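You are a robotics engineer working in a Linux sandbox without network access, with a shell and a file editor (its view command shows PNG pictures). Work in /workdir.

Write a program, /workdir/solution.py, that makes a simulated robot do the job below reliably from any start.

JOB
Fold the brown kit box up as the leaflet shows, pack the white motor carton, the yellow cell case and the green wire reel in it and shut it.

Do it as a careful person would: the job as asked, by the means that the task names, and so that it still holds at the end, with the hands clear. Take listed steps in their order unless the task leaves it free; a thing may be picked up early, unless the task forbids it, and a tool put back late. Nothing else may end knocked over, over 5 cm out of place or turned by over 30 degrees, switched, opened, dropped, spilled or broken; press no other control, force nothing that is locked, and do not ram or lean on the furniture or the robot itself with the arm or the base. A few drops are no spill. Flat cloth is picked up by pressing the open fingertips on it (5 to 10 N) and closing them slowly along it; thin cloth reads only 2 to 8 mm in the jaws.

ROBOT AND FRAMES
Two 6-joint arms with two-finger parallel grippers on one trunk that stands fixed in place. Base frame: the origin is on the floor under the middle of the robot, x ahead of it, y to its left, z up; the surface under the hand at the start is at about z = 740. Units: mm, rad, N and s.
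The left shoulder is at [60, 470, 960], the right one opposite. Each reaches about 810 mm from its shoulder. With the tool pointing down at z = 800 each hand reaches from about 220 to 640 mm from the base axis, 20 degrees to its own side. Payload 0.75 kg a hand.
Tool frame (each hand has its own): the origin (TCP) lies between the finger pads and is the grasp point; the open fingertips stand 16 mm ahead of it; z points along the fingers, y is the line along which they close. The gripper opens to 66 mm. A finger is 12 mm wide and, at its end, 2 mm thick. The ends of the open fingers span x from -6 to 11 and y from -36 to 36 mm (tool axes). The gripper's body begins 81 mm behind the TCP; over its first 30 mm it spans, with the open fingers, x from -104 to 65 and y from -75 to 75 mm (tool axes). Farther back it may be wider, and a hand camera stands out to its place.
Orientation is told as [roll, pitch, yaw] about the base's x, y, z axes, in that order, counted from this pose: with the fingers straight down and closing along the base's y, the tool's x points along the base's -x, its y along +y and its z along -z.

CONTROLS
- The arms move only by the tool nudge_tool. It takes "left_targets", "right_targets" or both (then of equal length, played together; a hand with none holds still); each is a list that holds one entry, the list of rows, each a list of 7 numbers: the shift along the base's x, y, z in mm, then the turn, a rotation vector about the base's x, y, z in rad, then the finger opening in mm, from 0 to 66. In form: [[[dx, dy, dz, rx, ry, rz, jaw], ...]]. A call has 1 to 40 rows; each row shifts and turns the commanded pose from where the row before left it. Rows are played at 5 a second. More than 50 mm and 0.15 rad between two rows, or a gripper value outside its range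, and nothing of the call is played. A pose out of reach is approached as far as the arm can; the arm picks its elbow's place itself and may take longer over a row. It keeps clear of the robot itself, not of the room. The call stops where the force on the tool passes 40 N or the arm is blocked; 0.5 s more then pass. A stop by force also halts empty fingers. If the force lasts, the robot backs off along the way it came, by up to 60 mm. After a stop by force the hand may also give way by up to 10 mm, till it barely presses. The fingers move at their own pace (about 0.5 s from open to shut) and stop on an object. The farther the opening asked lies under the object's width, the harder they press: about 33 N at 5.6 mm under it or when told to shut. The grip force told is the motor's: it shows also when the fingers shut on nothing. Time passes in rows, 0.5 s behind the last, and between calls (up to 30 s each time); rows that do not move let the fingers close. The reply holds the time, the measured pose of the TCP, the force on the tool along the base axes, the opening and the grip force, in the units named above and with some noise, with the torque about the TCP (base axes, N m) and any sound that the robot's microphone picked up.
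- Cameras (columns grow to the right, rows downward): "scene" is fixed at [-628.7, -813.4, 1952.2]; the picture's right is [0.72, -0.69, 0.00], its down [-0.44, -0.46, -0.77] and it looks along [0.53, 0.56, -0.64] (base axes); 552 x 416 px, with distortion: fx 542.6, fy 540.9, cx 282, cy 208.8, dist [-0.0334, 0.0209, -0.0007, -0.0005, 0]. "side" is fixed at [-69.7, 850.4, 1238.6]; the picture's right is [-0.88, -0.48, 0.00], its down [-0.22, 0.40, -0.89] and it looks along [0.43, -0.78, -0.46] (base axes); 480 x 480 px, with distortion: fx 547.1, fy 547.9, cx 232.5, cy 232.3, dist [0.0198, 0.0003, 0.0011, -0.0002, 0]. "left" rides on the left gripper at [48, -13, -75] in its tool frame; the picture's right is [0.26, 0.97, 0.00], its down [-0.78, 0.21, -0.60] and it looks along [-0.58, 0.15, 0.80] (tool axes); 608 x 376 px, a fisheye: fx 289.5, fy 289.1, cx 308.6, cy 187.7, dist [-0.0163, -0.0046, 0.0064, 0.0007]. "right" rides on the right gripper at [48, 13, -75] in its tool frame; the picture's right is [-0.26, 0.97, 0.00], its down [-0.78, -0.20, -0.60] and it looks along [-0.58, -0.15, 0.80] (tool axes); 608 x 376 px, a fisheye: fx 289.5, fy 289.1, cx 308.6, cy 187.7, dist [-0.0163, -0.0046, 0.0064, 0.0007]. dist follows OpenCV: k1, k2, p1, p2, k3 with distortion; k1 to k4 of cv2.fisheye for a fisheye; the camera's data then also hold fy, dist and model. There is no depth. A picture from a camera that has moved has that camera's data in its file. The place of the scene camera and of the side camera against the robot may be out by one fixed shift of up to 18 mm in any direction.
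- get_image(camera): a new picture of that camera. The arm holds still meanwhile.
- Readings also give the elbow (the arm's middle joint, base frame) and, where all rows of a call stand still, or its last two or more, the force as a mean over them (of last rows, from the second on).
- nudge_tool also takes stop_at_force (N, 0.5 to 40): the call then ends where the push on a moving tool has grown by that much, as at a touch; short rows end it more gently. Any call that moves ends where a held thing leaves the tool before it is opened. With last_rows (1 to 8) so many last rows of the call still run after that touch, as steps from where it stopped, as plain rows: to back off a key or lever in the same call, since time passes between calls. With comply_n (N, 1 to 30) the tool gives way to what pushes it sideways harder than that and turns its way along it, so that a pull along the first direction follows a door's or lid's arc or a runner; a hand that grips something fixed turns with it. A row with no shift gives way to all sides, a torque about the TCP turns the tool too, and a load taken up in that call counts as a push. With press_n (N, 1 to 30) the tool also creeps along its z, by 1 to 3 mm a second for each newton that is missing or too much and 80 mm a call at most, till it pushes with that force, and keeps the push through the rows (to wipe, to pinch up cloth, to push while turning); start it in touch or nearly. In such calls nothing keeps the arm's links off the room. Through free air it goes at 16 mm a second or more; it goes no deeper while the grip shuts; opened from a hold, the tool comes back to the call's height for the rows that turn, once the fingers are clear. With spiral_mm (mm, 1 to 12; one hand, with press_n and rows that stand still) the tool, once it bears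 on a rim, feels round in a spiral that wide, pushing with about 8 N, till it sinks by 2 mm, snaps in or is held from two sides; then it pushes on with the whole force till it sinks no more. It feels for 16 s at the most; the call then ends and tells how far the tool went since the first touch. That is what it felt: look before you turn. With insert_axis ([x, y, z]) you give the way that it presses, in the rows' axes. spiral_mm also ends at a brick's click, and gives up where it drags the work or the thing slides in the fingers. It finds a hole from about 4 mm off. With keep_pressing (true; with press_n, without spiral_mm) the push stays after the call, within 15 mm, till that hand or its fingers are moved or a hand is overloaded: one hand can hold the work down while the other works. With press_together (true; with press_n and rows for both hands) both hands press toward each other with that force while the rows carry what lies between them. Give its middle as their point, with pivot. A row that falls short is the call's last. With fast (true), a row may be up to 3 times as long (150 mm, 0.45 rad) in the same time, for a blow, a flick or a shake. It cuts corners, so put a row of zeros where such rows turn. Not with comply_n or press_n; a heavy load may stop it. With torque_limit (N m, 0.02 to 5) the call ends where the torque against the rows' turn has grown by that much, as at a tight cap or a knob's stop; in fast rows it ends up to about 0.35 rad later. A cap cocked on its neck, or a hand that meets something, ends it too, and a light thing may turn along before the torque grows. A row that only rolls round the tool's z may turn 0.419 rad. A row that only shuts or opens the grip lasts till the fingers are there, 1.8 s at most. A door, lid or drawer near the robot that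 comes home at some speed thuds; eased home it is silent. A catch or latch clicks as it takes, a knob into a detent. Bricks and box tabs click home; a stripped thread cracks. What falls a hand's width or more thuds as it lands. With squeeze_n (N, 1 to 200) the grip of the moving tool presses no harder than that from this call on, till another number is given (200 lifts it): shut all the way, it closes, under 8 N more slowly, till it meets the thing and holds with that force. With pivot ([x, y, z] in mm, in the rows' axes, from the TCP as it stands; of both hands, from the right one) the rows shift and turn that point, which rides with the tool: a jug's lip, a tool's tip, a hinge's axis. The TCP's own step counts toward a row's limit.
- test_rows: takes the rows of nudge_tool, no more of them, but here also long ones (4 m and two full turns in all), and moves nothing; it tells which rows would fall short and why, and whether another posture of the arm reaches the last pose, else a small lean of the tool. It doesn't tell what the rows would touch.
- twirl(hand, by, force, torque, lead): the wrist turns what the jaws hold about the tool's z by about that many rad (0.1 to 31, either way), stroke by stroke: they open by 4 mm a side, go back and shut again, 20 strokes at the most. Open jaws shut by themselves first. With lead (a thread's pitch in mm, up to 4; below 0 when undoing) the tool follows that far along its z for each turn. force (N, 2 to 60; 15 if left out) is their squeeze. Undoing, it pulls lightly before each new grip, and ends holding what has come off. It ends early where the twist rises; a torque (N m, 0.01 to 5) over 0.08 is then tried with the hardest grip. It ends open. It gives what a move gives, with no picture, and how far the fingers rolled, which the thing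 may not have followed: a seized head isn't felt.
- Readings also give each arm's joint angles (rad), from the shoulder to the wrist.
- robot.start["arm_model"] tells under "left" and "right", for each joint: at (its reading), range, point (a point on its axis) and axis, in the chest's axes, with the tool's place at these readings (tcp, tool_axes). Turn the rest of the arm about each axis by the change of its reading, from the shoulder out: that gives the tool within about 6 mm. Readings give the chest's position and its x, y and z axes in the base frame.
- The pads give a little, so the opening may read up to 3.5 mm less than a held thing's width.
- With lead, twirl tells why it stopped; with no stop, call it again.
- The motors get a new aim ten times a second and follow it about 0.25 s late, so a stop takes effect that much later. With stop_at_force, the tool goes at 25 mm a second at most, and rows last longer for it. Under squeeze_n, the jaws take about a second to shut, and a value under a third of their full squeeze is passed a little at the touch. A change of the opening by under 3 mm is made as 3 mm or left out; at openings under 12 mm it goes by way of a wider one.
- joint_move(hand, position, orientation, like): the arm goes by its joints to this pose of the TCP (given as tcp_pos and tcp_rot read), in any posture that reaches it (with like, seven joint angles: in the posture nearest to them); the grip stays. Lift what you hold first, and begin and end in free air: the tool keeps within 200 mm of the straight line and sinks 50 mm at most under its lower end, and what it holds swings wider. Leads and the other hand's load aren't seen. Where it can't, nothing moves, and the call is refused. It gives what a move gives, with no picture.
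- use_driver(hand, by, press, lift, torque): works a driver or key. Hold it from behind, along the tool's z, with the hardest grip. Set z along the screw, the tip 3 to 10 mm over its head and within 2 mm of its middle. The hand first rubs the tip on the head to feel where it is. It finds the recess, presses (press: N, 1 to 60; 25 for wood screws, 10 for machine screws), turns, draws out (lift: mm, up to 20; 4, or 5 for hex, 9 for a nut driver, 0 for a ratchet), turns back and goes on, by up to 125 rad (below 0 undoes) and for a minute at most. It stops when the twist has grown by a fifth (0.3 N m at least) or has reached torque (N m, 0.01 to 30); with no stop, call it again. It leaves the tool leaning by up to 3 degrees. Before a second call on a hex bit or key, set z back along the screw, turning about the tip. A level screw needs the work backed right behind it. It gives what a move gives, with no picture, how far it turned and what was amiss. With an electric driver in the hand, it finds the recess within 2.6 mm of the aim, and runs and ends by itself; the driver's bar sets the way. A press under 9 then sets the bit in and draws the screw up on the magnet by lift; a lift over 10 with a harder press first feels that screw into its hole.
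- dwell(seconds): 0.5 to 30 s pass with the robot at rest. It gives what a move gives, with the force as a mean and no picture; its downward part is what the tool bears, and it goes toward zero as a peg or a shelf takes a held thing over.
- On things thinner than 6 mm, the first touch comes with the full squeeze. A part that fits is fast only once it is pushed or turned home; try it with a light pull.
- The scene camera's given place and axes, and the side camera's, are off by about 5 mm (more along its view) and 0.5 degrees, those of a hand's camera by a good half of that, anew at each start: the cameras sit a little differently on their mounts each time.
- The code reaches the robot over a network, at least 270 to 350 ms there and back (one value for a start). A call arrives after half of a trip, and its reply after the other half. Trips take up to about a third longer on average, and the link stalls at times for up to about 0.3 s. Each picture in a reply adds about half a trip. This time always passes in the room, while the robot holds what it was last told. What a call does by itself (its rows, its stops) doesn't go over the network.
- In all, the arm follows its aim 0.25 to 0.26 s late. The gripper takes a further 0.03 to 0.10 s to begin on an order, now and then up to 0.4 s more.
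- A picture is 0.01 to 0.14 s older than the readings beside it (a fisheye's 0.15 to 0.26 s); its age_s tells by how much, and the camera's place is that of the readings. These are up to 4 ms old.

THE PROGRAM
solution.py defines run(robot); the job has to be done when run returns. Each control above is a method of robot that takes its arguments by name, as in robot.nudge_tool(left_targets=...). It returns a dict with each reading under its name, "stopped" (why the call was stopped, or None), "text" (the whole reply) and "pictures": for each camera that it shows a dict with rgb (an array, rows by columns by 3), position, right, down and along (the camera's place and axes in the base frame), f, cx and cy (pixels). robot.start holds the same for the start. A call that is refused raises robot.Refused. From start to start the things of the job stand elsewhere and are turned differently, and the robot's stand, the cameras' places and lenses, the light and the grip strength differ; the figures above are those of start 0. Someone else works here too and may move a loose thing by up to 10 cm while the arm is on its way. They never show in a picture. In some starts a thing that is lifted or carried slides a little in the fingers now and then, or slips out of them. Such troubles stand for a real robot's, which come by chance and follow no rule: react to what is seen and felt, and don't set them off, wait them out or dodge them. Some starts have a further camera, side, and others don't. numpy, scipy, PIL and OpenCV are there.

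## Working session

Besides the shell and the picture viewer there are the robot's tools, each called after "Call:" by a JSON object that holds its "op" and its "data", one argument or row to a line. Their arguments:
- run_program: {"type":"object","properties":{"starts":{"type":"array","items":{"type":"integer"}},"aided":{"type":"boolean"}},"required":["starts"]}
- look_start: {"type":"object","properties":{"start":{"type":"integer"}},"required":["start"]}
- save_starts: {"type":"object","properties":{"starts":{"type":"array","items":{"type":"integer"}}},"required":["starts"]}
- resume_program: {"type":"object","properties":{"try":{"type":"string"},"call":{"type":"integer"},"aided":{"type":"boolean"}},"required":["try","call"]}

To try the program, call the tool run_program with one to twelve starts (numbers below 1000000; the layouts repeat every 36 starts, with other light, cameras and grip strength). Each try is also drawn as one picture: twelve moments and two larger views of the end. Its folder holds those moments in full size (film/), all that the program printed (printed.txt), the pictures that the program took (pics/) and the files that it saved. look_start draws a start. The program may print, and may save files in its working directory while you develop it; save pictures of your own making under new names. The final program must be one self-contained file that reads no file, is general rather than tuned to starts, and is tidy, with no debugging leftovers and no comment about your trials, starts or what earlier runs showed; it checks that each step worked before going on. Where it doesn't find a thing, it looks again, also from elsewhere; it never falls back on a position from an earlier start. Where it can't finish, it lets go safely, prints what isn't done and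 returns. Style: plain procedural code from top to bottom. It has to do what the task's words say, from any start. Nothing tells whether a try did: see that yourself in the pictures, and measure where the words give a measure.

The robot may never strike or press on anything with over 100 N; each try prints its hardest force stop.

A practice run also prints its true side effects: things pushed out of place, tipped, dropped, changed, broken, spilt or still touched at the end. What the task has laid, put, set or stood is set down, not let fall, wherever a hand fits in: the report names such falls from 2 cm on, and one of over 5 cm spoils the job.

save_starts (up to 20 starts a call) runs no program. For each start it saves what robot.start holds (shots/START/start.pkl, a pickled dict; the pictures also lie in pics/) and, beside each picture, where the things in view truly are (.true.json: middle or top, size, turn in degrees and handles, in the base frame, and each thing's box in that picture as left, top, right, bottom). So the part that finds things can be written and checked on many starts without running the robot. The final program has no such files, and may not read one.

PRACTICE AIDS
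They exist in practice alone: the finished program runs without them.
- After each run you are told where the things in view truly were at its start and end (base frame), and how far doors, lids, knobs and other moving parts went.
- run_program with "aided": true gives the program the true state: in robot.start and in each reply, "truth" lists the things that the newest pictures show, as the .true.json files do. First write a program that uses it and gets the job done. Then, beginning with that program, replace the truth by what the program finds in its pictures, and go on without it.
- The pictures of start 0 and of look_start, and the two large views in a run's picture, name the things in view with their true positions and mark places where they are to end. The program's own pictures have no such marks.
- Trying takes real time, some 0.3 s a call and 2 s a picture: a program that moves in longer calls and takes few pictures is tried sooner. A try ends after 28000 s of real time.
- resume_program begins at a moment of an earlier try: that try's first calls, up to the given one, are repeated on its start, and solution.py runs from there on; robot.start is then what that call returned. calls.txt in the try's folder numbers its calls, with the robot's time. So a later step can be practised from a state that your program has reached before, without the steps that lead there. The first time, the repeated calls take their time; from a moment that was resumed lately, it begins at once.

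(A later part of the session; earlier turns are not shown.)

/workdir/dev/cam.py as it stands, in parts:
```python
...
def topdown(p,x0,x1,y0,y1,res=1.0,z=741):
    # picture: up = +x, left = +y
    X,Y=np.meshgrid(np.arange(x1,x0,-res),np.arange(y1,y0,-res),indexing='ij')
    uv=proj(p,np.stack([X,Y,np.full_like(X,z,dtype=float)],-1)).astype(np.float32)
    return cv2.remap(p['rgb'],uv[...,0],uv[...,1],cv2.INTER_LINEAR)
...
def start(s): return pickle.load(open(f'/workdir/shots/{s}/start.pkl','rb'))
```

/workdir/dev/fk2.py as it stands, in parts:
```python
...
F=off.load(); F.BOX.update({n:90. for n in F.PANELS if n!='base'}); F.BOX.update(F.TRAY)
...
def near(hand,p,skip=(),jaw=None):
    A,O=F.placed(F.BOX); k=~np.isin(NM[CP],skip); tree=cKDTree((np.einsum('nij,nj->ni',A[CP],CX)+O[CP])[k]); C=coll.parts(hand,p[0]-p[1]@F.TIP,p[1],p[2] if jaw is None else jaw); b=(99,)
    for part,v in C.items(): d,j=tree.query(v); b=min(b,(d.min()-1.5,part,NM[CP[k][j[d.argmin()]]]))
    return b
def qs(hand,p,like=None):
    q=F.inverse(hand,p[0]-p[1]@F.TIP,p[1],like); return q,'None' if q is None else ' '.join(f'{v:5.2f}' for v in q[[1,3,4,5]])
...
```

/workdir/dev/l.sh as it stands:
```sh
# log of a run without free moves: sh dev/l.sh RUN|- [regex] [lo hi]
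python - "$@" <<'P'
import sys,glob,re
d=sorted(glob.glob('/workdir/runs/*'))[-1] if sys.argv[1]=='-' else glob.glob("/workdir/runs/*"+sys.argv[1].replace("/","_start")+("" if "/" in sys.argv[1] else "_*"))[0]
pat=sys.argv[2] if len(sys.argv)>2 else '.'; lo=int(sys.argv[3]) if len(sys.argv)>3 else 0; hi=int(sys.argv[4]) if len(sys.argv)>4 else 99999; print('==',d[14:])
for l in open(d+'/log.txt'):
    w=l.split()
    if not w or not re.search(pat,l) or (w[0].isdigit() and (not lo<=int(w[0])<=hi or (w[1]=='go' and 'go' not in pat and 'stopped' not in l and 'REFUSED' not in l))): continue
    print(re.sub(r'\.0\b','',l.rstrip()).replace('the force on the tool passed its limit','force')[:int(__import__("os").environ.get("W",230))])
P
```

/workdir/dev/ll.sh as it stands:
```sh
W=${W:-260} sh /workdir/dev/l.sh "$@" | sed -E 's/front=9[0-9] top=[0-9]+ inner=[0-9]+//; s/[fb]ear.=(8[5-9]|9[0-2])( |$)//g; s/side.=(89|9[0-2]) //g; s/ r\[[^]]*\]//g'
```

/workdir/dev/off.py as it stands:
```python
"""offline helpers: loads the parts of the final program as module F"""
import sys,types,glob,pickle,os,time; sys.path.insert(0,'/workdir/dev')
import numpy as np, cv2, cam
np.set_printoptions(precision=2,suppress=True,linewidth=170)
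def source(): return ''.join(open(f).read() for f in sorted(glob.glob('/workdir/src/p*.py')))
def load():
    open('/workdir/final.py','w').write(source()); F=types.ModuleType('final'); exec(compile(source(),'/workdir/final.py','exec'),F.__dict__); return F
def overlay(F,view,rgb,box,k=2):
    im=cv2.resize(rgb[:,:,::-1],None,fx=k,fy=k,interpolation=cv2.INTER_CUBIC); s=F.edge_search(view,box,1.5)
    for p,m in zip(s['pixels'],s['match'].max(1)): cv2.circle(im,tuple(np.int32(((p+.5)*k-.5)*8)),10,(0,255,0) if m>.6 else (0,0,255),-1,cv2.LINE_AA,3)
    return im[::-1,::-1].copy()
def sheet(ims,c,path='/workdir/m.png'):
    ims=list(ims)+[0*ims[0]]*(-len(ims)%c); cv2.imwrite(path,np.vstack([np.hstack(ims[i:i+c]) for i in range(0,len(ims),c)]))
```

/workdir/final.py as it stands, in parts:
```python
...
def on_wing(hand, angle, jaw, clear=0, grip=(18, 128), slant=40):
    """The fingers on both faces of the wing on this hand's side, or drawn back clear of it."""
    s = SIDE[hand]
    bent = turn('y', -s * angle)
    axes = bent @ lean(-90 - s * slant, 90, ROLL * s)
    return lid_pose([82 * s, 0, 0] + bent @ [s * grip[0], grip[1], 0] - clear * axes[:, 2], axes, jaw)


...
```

```bash
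cd /workdir; for s in 3 2; do W=210 sh dev/l.sh 087/$s 'LOOK' 190 330 | sed -E 's/(front|top|inner|[fb]ear.|side.)=[-0-9/?]+ ?//g'; done; sh dev/ll.sh 087/2 '.' 228 275 | grep -v LOOK | cut -c1-190; cat dev/pinsearch.py | head -30
```

```text
== 087_start3
210 LOOK ('front',) [418.9 61.6 180.6] err [-5.9 -4.2 -0.5] 
217 LOOK () [406.2 153.8 180.6] err [-5.8 -4 -0.4] 
236 LOOK ('wing+',) [401.9 154.3 183.1] err [-6 -4.2 -0.4] wing+=50/49 
255 LOOK ('wing-',) [404.5 154.1 182.1] err [-6.1 -3.9 -0.4] wing+=50/49 wing-=54/54
275 LOOK ('flap',) [404.4 154.3 182.1] err [-6.5 -3.5 -0.4] flap=94/97 wing+=50/49 wing-=54/54
282 LOOK () [419.1 65.6 180.7] err [-6.5 -3.5 -0.3] flap=95/97 wing+=49/49 wing-=55/54
296 LOOK ('back',) [419.7 65.1 181.1] err [-5.9 -5.6 -0.4] back=38/38 lid=17/17 flap=95/96 wing+=47/49 
303 LOOK () [460.3 18.4 90.9] err [-8.1 -3.9 0.1] back=36/38? lid=17/16 flap=95/96 wing+=44/49 wing-=4
314 LOOK () [460.3 18.4 90.9] err [-8.6 -3.8 0] back=36/38? lid=17/16 flap=95/96 wing+=41/49 wing-=48
327 LOOK () [460.3 18.4 90.9] err [-7.8 -3.5 0.1] back=36/35? lid=17/16 flap=95/96 wing+=40/49 wing-
== 087_start2
197 LOOK ('back ear-',) [410 62.4 180.5] err [-0.3 -5.2 -0.9] 
226 LOOK ('front',) [411.8 62.5 180] err [-0.1 -5.2 -0.9] 
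233 LOOK () [401.7 152.9 181.1] err [0.1 -4.9 -0.8] 
248 LOOK ('wing+',) [399.6 156.2 183.1] err [1 -5.5 -0.9] wing+=6/5 
262 LOOK ('wing+',) [400.8 158.5 183.6] err [1.1 -5.2 -1.1] wing+=6/5 
281 LOOK ('wing+',) [395.1 157.7 186.2] err [1.1 -5.2 -0.9] wing+=48/47 
288 LOOK () [401.3 152.2 180.8] err [0.5 -5 -0.7] wing+=48/47 
307 LOOK ('wing-',) [405 149.4 179.8] err [0.9 -5.4 -1.1] wing+=48/47 wing-=56/54
327 LOOK ('flap',) [404.7 148.8 179.8] err [1.4 -5.1 -0.9] flap=95/97 wing+=47/47 wing-=56/54
== 087_start2
    left [13.9 9.1 -11.1 2 -16.6 -8.4] [-2.9 1.4 0.1] [-2.4 -0.5 -5.7]
    right [-5.1 2.2 1.4 -13 31.6 -50.1] [-0.3 -0 0.4] [0.4 -3.8 4.2]
    left [13.9 9.1 -11.2 2 -16.6 -8.5] [-2.9 1.4 0.1] [-2.5 -0.5 -5.7]
    right [-5.2 2.2 1.3 -13 31.6 -50.1] [-0.3 -0 0.4] [0.4 -3.8 4.2]
228 take_front_wall:1033 l [54.2 -88.9 18.8] d[4.2 -0.9 -3.2] F[1 -0 6] g8.4
229 slide_tray:1069 l [50.9 -85.8 23.7] d[0.9 2.2 1.7] F[-4 6 -5] g8.4
230 leave_front_wall:1040 l [47.8 -86 87.4] d[-2.2 2 2.4] F[2 -0 -5] g34.4
235 pin:867 l [-63.3 201.9 2.7] d[2.7 -0.1 -0.3] F[-6 7 21] g0
237 GLANCE right moved [1.2 0.9 -0.3] err [3.6 0.6 -1.2]
239 start_flap:887 r [87 281.6 3.7] d[-7.1 5.6 0.4] F[11 2 1] g58.7
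240 start_flap:890 r [78 282.5 10.3] d[-13.8 6.5 -4.5] F[8 2 8] g41
241 let_go:1271 l [-65.3 202.6 74.4] d[0.8 0.1 1.4] F[0 0 -4] g12
242 let_go:1271 r [90.6 276.7 87.4] d[-1.2 0.7 2.6] F[-0 -1 -4] g52.9
250 pin:867 l [-62.5 203.9 2.3] d[3.5 1.9 -0.7] F[-2 5 22] g0
252 GLANCE right moved [1.4 1 -0.3] err [3.3 0.7 -1.2]
254 start_flap:887 r [107.1 278.8 1.7] d[13 2.8 -1.6] F[2 2 9] g56.2 stopped in row 12 (right hand): force at 40 N (the readin
255 let_go:1271 l [-60.1 203.7 69.5] d[2.2 -1 -2.7] F[1 -0 -4] g12
256 let_go:1271 r [106 279.4 70.9] d[-1.1 0.6 -0.8] F[0 0 -6] g66
264 pin:867 l [-64.7 202.4 2] d[1.3 0.4 -1] F[8 -7 24] g0
266 GLANCE right moved [1.4 0.2 -0.2] err [3 0.9 -1.2]
268 start_flap:887 r [87.4 281 2.9] d[-6.7 5 -0.4] F[13 6 1] g57.6
269 start_flap:890 r [87.9 280.1 12.2] d[-3.9 4.1 -2.7] F[18 6 14] g45.8
270 start_flap:896 r [102.4 275.1 31.4] d[-1.6 -0.9 2.2] F[-5 -5 -4] g62
272 bend_flap:932 r [67 277.1 36.9] d[-1.7 1.1 1.9] F[10 8 2] g18.4
274 bend_flap:939 r [92.5 273.8 90.6] d[0.2 -2.2 5] F[0 -0 -5] g44.6
275 bend_flap:941 l [-65.9 200.9 70] d[-0.7 -1 -3] F[0 0 -3] g0
wall 553 t 1213.1
import sys; sys.path.insert(0,'/workdir/dev')
import off, coll, numpy as np, itertools
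from scipy.spatial import cKDTree
F=off.load(); F.LINK['mirror']=1
CELLS=np.argwhere(F.PANEL_MAP[::4,::4]<255)*4; CP=F.PANEL_MAP[CELLS[:,0],CELLS[:,1]]; CX=np.c_[CELLS[:,::-1]-400.,np.zeros(len(CELLS))]
class R:
    def dwell(s,**k): pass
for name in ('side+','side-','wing+','wing-'):
    F.BOX.clear(); F.BOX.update(dict.fromkeys(list(F.PANELS)[1:],0.),**(F.WORK if name[0]=='s' else F.LID_WORK))
    if name!='side+': F.BOX.update({'side+':90,'front ear+':-42,'back ear+':-42})
    if name[0]=='w': F.BOX.update({'side-':90,'front':90,'top':90,'inner':90,**{n:88 for n in F.PANELS if 'ear' in n}})
    if name=='wing-': F.BOX['wing+']=53
    A,O=F.placed(F.BOX); tree=cKDTree(np.einsum('nij,nj->ni',A[CP],CX)+O[CP])
    hand,_,crease,out,length,spot=F.FLAPS[name]; poses=[]; other=F.OTHER[hand]
    F.follow=lambda p,**k: poses.extend(p[hand]); F.travel=lambda *a:0; F.pin=lambda *a:0; F.lift=lambda *a:0; F.LINK.update(robot=R(),reply={hand+'_gripper_force':9})
    F.bend_flap(name,160 if name[0]=='s' else 100)
    C=[coll.parts(hand,p[0]-p[1]@F.TIP,p[1],p[2]) for p in poses[::3]]; W=cKDTree(np.concatenate([v for c in C for v in c.values()]))
    res=[]; sx=np.sign(spot[0]); s=F.SIDE[hand]
    for x,dy,tilt,roll,head in itertools.product((56,68),(68,76),(30,34,38,42),(0,20,40,60,90),(0,15,30)):
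        sp=(sx*x,crease[1]+s*dy if name!='x' else 0)
        sp=(sx*x,crease[1]-dy*(1 if hand=='right' else -1))
        tip,ax=F.pose([*sp,3],F.lean(-90*s-head*s*sx,tilt,-roll*s*sx),0)[:2]
        if not F.comfortable(other,tip,ax): continue
        P=coll.parts(other,tip-ax@F.TIP,ax,0); pts=np.concatenate(list(P.values())); body=np.concatenate([v for k,v in P.items() if k[0]!='f'])
        g=W.query(pts)[0].min(); b=tree.query(body)[0].min(); plat=(body[body[:,2]<860][:,0].min() if (body[:,2]<860).any() else 999)-190
        res.append((min(g,b+12,plat),round(g),round(b),round(plat),x,dy,tilt,roll,head))
    print(name,*[r[1:] for r in sorted(res,reverse=True)[:6]]); print('   present',[r[1:] for r in res if r[4:]==(56,76 if name!='side-' else 68,38,40,0)])
    F=off.load(); F.LINK['mirror']=1
```

```bash
cd /workdir/dev; cat cam.py | head -40; cat layouts.py | head -30; ls ../shots | tr '\n' ' '
```

```text
import numpy as np, cv2, json, pickle, glob
def loadpic(path):
    p=json.load(open(path.replace('.png','.json'))); p['rgb']=cv2.imread(path)[:,:,::-1].copy(); return p
def camRt(p):
    R=np.array([p['right'],p['down'],p['along']],float).T
    u,_,vt=np.linalg.svd(R); return u@vt,np.array(p['position'],float)
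def proj_c(p,Q):
    Q=np.asarray(Q,float); d=p['dist']
    if p['model']=='fisheye':
        r=np.hypot(Q[...,0],Q[...,1])+1e-9; th=np.arctan2(r,Q[...,2]); t2=th*th
        s=th*(1+t2*(d[0]+t2*(d[1]+t2*(d[2]+t2*d[3]))))/r
        x,y=Q[...,0]*s,Q[...,1]*s
    else:
        z=np.maximum(Q[...,2],1e-3); a,b=Q[...,0]/z,Q[...,1]/z; r2=np.minimum(a*a+b*b,2.0)
        k=1+r2*(d[0]+r2*(d[1]+r2*d[4]))
        x=a*k+2*d[2]*a*b+d[3]*(r2+2*a*a); y=b*k+d[2]*(r2+2*b*b)+2*d[3]*a*b
    return np.stack([p['f']*x+p['cx'],p['fy']*y+p['cy']],-1)
def proj(p,P):
    R,t=camRt(p); return proj_c(p,(np.asarray(P,float)-t)@R)
def topdown(p,x0,x1,y0,y1,res=1.0,z=741):
    # picture: up = +x, left = +y
    X,Y=np.meshgrid(np.arange(x1,x0,-res),np.arange(y1,y0,-res),indexing='ij')
    uv=proj(p,np.stack([X,Y,np.full_like(X,z,dtype=float)],-1)).astype(np.float32)
    return cv2.remap(p['rgb'],uv[...,0],uv[...,1],cv2.INTER_LINEAR)
def truth(s):
    T={}
    for f in glob.glob(f'/workdir/shots/{s}/pics/*.true.json'):
        for t in json.load(open(f))['things']: T[t['name']]=t
    return T
def start(s): return pickle.load(open(f'/workdir/shots/{s}/start.pkl','rb'))
import sys; sys.path.insert(0,'/workdir/dev')
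from boxm import *; import cam
ims=[]; res=5.
for s in range(36):
    st=cam.start(s); im=cam.topdown(st['pictures']['scene'],50,850,-700,700,res=res)[:,:,::-1].copy(); T=cam.truth(s)
    px=lambda x,y:(int((700-y)/res),int((850-x)/res))
    cv2.rectangle(im,px(536,281),px(264,-269),(0,255,255),1)
    for n,c in(('white motor carton',(255,0,0)),('yellow cell case',(0,0,255)),('green wire reel',(0,255,0))):
        if n in T: cv2.circle(im,px(*T[n]['centre'][:2]),8,c,1)
    cv2.putText(im,str(s),(2,12),0,.45,(255,255,255),1); ims.append(im)
cv2.imwrite('/workdir/m.png',np.vstack([np.hstack(ims[i:i+6]) for i in range(0,36,6)]))
0 1 10 11 12 13 14 15 16 17 18 19 2 20 21 22 23 24 25 26 27 28 29 3 30 31 32 33 34 35 4 5 6 7 8 9 
```

```bash
cd /workdir/dev; python - <<'P'
import sys; sys.path.insert(0,'/workdir/dev')
import cam,cv2,numpy as np
ims=[]; res=2.5
for s in range(36):
    st=cam.start(s); im=cam.topdown(st['pictures']['scene'],150,400,-300,300,res=res,z=740)[:,:,::-1].copy()
    px=lambda x,y:(int((300-y)/res),int((400-x)/res))
    for p in ((263,4),(268,-126)): cv2.circle(im,px(*p),3,(0,0,255),1)
    cv2.putText(im,str(s),(2,12),0,.45,(255,255,255),1); ims.append(im)
cv2.imwrite('/workdir/m.png',np.vstack([np.hstack(ims[i:i+6]) for i in range(0,36,6)]))
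P
```

```text
(no output)
```

View /workdir/m.png

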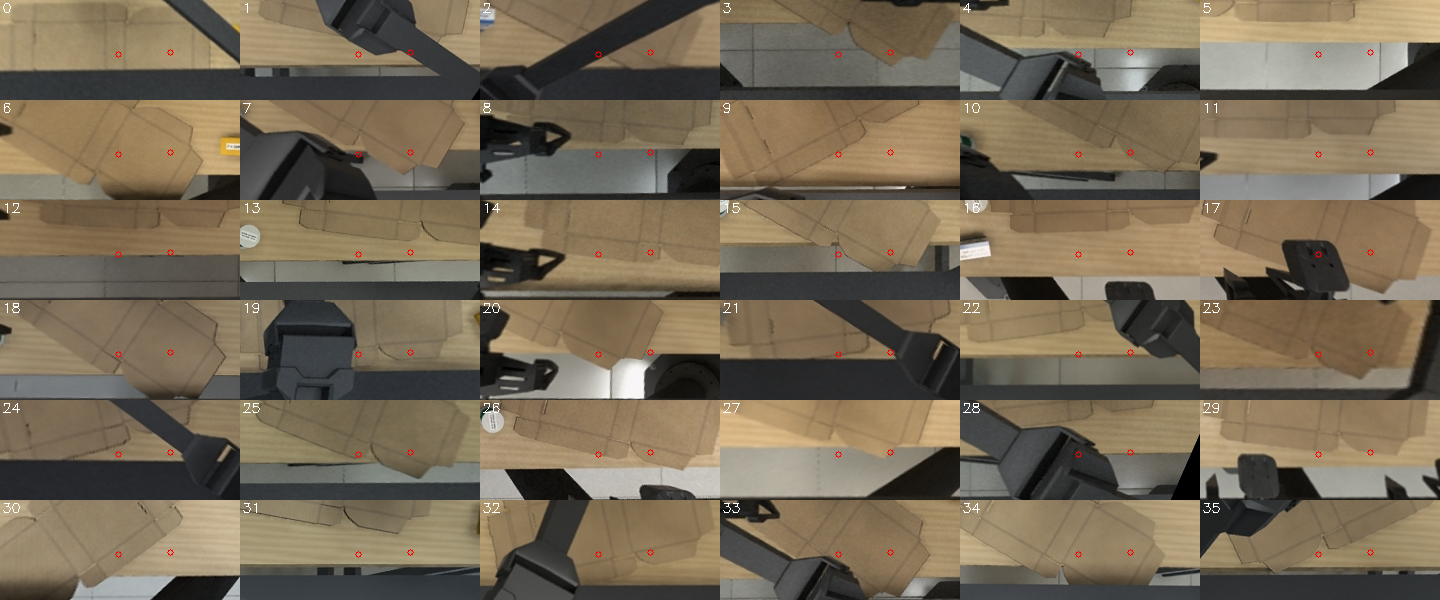

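```bash
cd /workdir/dev; cat > fk3.py <<'E'
from fk2 import *
F.BOX.update(back=36,lid=12,flap=97); F.ROLL=-90
for sl,g in ((20,(22,40)),(30,(20,40)),(30,(20,60)),(35,(18,50)),(40,(18,50)),(40,(18,70)),(50,(15,60)),(50,(15,90))):
    out=[]
    for a in (0,25,50,90,110,132):
        F.BOX['wing-']=a; p=F.on_wing('right',a,0,0,g,sl); q,s=qs('right',p); n=near('right',p,['wing-'],3); out.append(s[6:]+' %3.0f %s %s'%(n[0],n[1][:2],n[2][:2]))
    print(sl,g,' | '.join(out))
E
python fk3.py
```

```text
20 (22, 40) -1.79  0.53 -1.93  -0 ey li | -1.36  0.38 -2.85  -1 ey li | -0.75  0.47  2.39  -0 ey li | -0.48  0.84  1.48  -0 ey li | -0.50  1.02  1.17  -1 ey li | -0.56  1.18  0.87  -1 f+ li
30 (20, 40) -2.37  0.53 -1.44  12 ey li | -1.92  0.18 -2.37  12 ey li | -0.30  0.34  1.89   9 ey fl | -0.24  0.91  1.24   0 ey fl | -0.31  1.15  1.01   1 ey fl | -0.42  1.37  0.75  -0 ey li
30 (20, 60) -2.26  0.52 -1.52  10 ey li | -1.66  0.19 -2.60  10 ey li | -0.30  0.38  1.92   1 ey fl | -0.24  0.94  1.26  -0 ey fl | -0.31  1.18  1.02   0 ey fl | -0.41  1.40  0.76  -1 ey fl
35 (18, 50) -2.59  0.57 -1.26  14 f+ li | -2.57  0.12 -1.75  14 f+ li |  0.01  0.33  1.57   9 ey fl | -0.13  0.97  1.15   0 ey fl | -0.23  1.24  0.95  -1 ey fl | -0.36  1.48  0.72  -1 ey fl
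40 (18, 50) -2.83  0.65 -1.07  15 f+ li |  2.82  0.17 -0.91  14 f+ li |  0.33  0.36  1.22  14 f+ li | -0.04  1.03  1.06   0 ey fl | -0.16  1.32  0.90  -1 ey fl | -0.31  1.59  0.68  -1 ey fl
40 (18, 70) -2.74  0.61 -1.12  15 f+ li |  2.91  0.12 -0.97  14 f+ li |  0.27  0.38  1.30  14 f+ li | -0.04  1.05  1.09   1 ey fl | -0.16  1.34  0.92   0 ey fl | -0.30  1.61  0.69  -1 bo fl
50 (15, 60)  3.13  0.82 -0.86  12 f- li |  2.25  0.36 -0.43  12 f+ li |  0.74  0.48  0.77  12 f+ li |  0.13  1.17  0.94   4 ey fl | -0.03  1.49  0.83  -0 ey fl | -0.22  1.82  0.64  -1 ey fl
50 (15, 90) -3.07  0.76 -0.89  12 f- li |  2.22  0.30 -0.34  12 f+ li |  0.67  0.50  0.89  12 f+ li |  0.13  1.20  0.98  10 f+ li | -0.02  1.52  0.86   8 f+ li | -0.20  1.84  0.67  -0 ey fl
```

```bash
cd /workdir; wc -l src/*.py; cat src/p1_head.py
```

```text
  143 src/p1_head.py
  142 src/p2_move.py
  289 src/p3_see.py
   55 src/p4_find.py
  180 src/p5_look.py
  301 src/p6_fold.py
  180 src/p7_pack.py
   81 src/p8_run.py
 1371 total
"""Fold the kit box, pack the motor carton, the cell case and the wire reel in it, and shut it.

Lengths are in mm, forces in N and the box's angles in degrees. The box frame has its origin under the middle of the
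box's bottom, +Y toward the lid and z up from the table. The hand cameras do all the looking.
"""
import cv2
import numpy as np
from scipy.optimize import least_squares
from scipy.spatial.transform import Rotation

TABLE = 740.0
SIDE = {'left': 1, 'right': -1}
OTHER = {'left': 'right', 'right': 'left'}
TIP = np.array([3.0, 0.0, 16.0])                        # midway between the fingertips, in the tool frame
JOINT_LOW = np.array([-3.04, -1.80, 0.05, -3.04, -1.82, -3.04])
JOINT_HIGH = np.array([3.02, 1.19, 3.07, 3.02, 2.16, 3.02])
DEAD_BAND = np.array([3, 23, 9, 1.5, 5, 3.5]) / 1000    # rad by which friction lets a joint trail its command
SAG = np.array([0, 3.1, 1.0, 10, 6, 5]) / 1000          # rad for each N m of the arm's weight
STIFFNESS = np.array([130, 200, 600, 36, 100, 25.0])    # N m for each rad

LINK = {}       # the robot, its last reply, and whether left and right are swapped for a box that lies end for end
ARM = {}        # for each hand: its commanded pose, its aim and its calibration
BOX = {}        # the box's place (x, y, yaw) and the angle of each crease
ITEM = {}       # for each item on the table: x, y, yaw


class Trouble(Exception):
    """A step did not work."""


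# ---------------------------------------------------------------- geometry and kinematics

def turn(axis, degrees):
    c, s = np.cos(np.radians(degrees)), np.sin(np.radians(degrees))
    return np.array({'x': [[1, 0, 0], [0, c, -s], [0, s, c]], 'y': [[c, 0, s], [0, 1, 0], [-s, 0, c]],
                     'z': [[c, -s, 0], [s, c, 0], [0, 0, 1]]}[axis])


def rotation(vector):
    return cv2.Rodrigues(np.asarray(vector, float))[0]


def rotvec(matrix):
    return Rotation.from_matrix(matrix).as_rotvec()


def unit(v):
    return np.asarray(v, float) / (np.linalg.norm(v, axis=-1, keepdims=True) + 1e-9)


def heading(degrees):
    return np.array([np.cos(np.radians(degrees)), np.sin(np.radians(degrees))])


def wrapped(degrees):
    return (degrees + 180) % 360 - 180


def lean(toward, tilt, roll=0):
    """Fingers down, tilted toward a heading. At roll 0 they close across it and the camera looks along it."""
    return turn('z', toward) @ turn('y', 180 - tilt) @ turn('z', roll)


def between(keys, steps):
    """Rows that lead through the given keys, so many steps from each to the next."""
    keys = np.array(keys, float)
    times = np.linspace(0, len(keys) - 1, (len(keys) - 1) * steps + 1)[1:]
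    return np.array([np.interp(times, np.arange(len(keys)), column) for column in keys.T]).T


def shoulder(hand):
    return np.array([60.0, 470.0 * SIDE[hand], 960.0])


def chain(hand, q):
    """The TCP, the tool's axes, and a point and an axis for each joint."""
    s, d = -SIDE[hand], np.degrees(q)
    base = turn('z', s * d[0])
    upper = base @ turn('y', d[1])
    fore = upper @ turn('y', d[2])
    twist = fore @ turn('z', s * d[3])
    tool = twist @ turn('y', d[4]) @ turn('z', s * d[5])
    elbow = shoulder(hand) + upper @ [60, 0, 300]
    wrist = elbow + fore @ [0, 0, 300]
    points = np.array([shoulder(hand), shoulder(hand), elbow, wrist, wrist, wrist])
    axes = np.array([s * base[:, 2], base[:, 1], base[:, 1], s * fore[:, 2], twist[:, 1], s * tool[:, 2]])
    return wrist + 199.7 * tool[:, 2], tool, points, axes


def forward(hand, q):
    return chain(hand, q)[:2]


def inverse(hand, tcp, axes, like=None):
    """Joint angles for a pose of the TCP, or None out of reach."""
    s, upper, bend = -SIDE[hand], np.hypot(60, 300), np.arctan2(60, 300)
    wrist = tcp - 199.7 * axes[:, 2] - shoulder(hand)
    far = np.linalg.norm(wrist)
    at_shoulder = (far ** 2 + upper ** 2 - 300 ** 2) / (2 * far * upper)
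    at_elbow = (far ** 2 - upper ** 2 - 300 ** 2) / (2 * upper * 300)
    if max(abs(at_shoulder), abs(at_elbow)) > 1:
        return None
    q1 = np.arctan2(wrist[1], wrist[0])
    q2 = np.arctan2(np.hypot(*wrist[:2]), wrist[2]) - np.arccos(at_shoulder) - bend
    q3 = np.arccos(at_elbow) + bend
    m = (turn('z', np.degrees(q1)) @ turn('y', np.degrees(q2 + q3))).T @ axes
    q = np.array([s * q1, q2, q3, s * np.arctan2(m[1, 2], m[0, 2]), np.arccos(np.clip(m[2, 2], -1, 1)),
                  s * np.arctan2(m[2, 1], -m[2, 0])])
    flipped = np.r_[q[:3], q[3] - np.copysign(np.pi, q[3]), -q[4], q[5] - np.copysign(np.pi, q[5])]
    return flipped if like is not None and np.abs(flipped - like).sum() < np.abs(q - like).sum() else q


def joint_torques(hand, q, force, at):
    """Torques that a force at a point of the tool takes."""
    tcp, tool, points, axes = chain(hand, q)
    return (np.cross(tcp + tool @ at - points, force) * axes).sum(1) / 1000


def droop(hand, q):
    """How far the arm's own weight turns each joint."""
    _, tool, points, axes = chain(hand, q)
    links = (((points[1] + points[2]) / 2, 0.8, 2), ((points[2] + points[3]) / 2, 0.9, 3),
             (points[3] + 110 * tool[:, 2] - 12 * tool[:, 0], 1.1, 6))
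    return SAG * sum((np.cross(middle - points, [0, 0, -9.81 * mass]) * axes).sum(1) * (np.arange(6) < bearers)
                     for middle, mass, bearers in links) / 1000


def comfortable(hand, tip, axes):
    """Whether the arm takes this pose well clear of its limits and of a straight wrist."""
    q = inverse(hand, tip - axes @ TIP, axes)
    return q is not None and q[1] < 1.15 and q[2] > 0.42 and abs(q[3]) < 1.7 and 0.3 < q[4] < 2.05 and abs(q[5]) < 2.9


def eased(hand, tip, axes):
    """The pose, leant away from the shoulder as far as the reach needs."""
    across = np.cross(unit((tip - shoulder(hand)) * [1, 1, 0]), [0, 0, 1])
    for tilt in np.radians(np.arange(45)):
        leant = rotation(across * tilt) @ axes
        q = inverse(hand, tip - leant @ TIP, leant)
        if q is not None and q[1] < 1.09 and q[2] > 0.62:
            break
    return tip, leant
```

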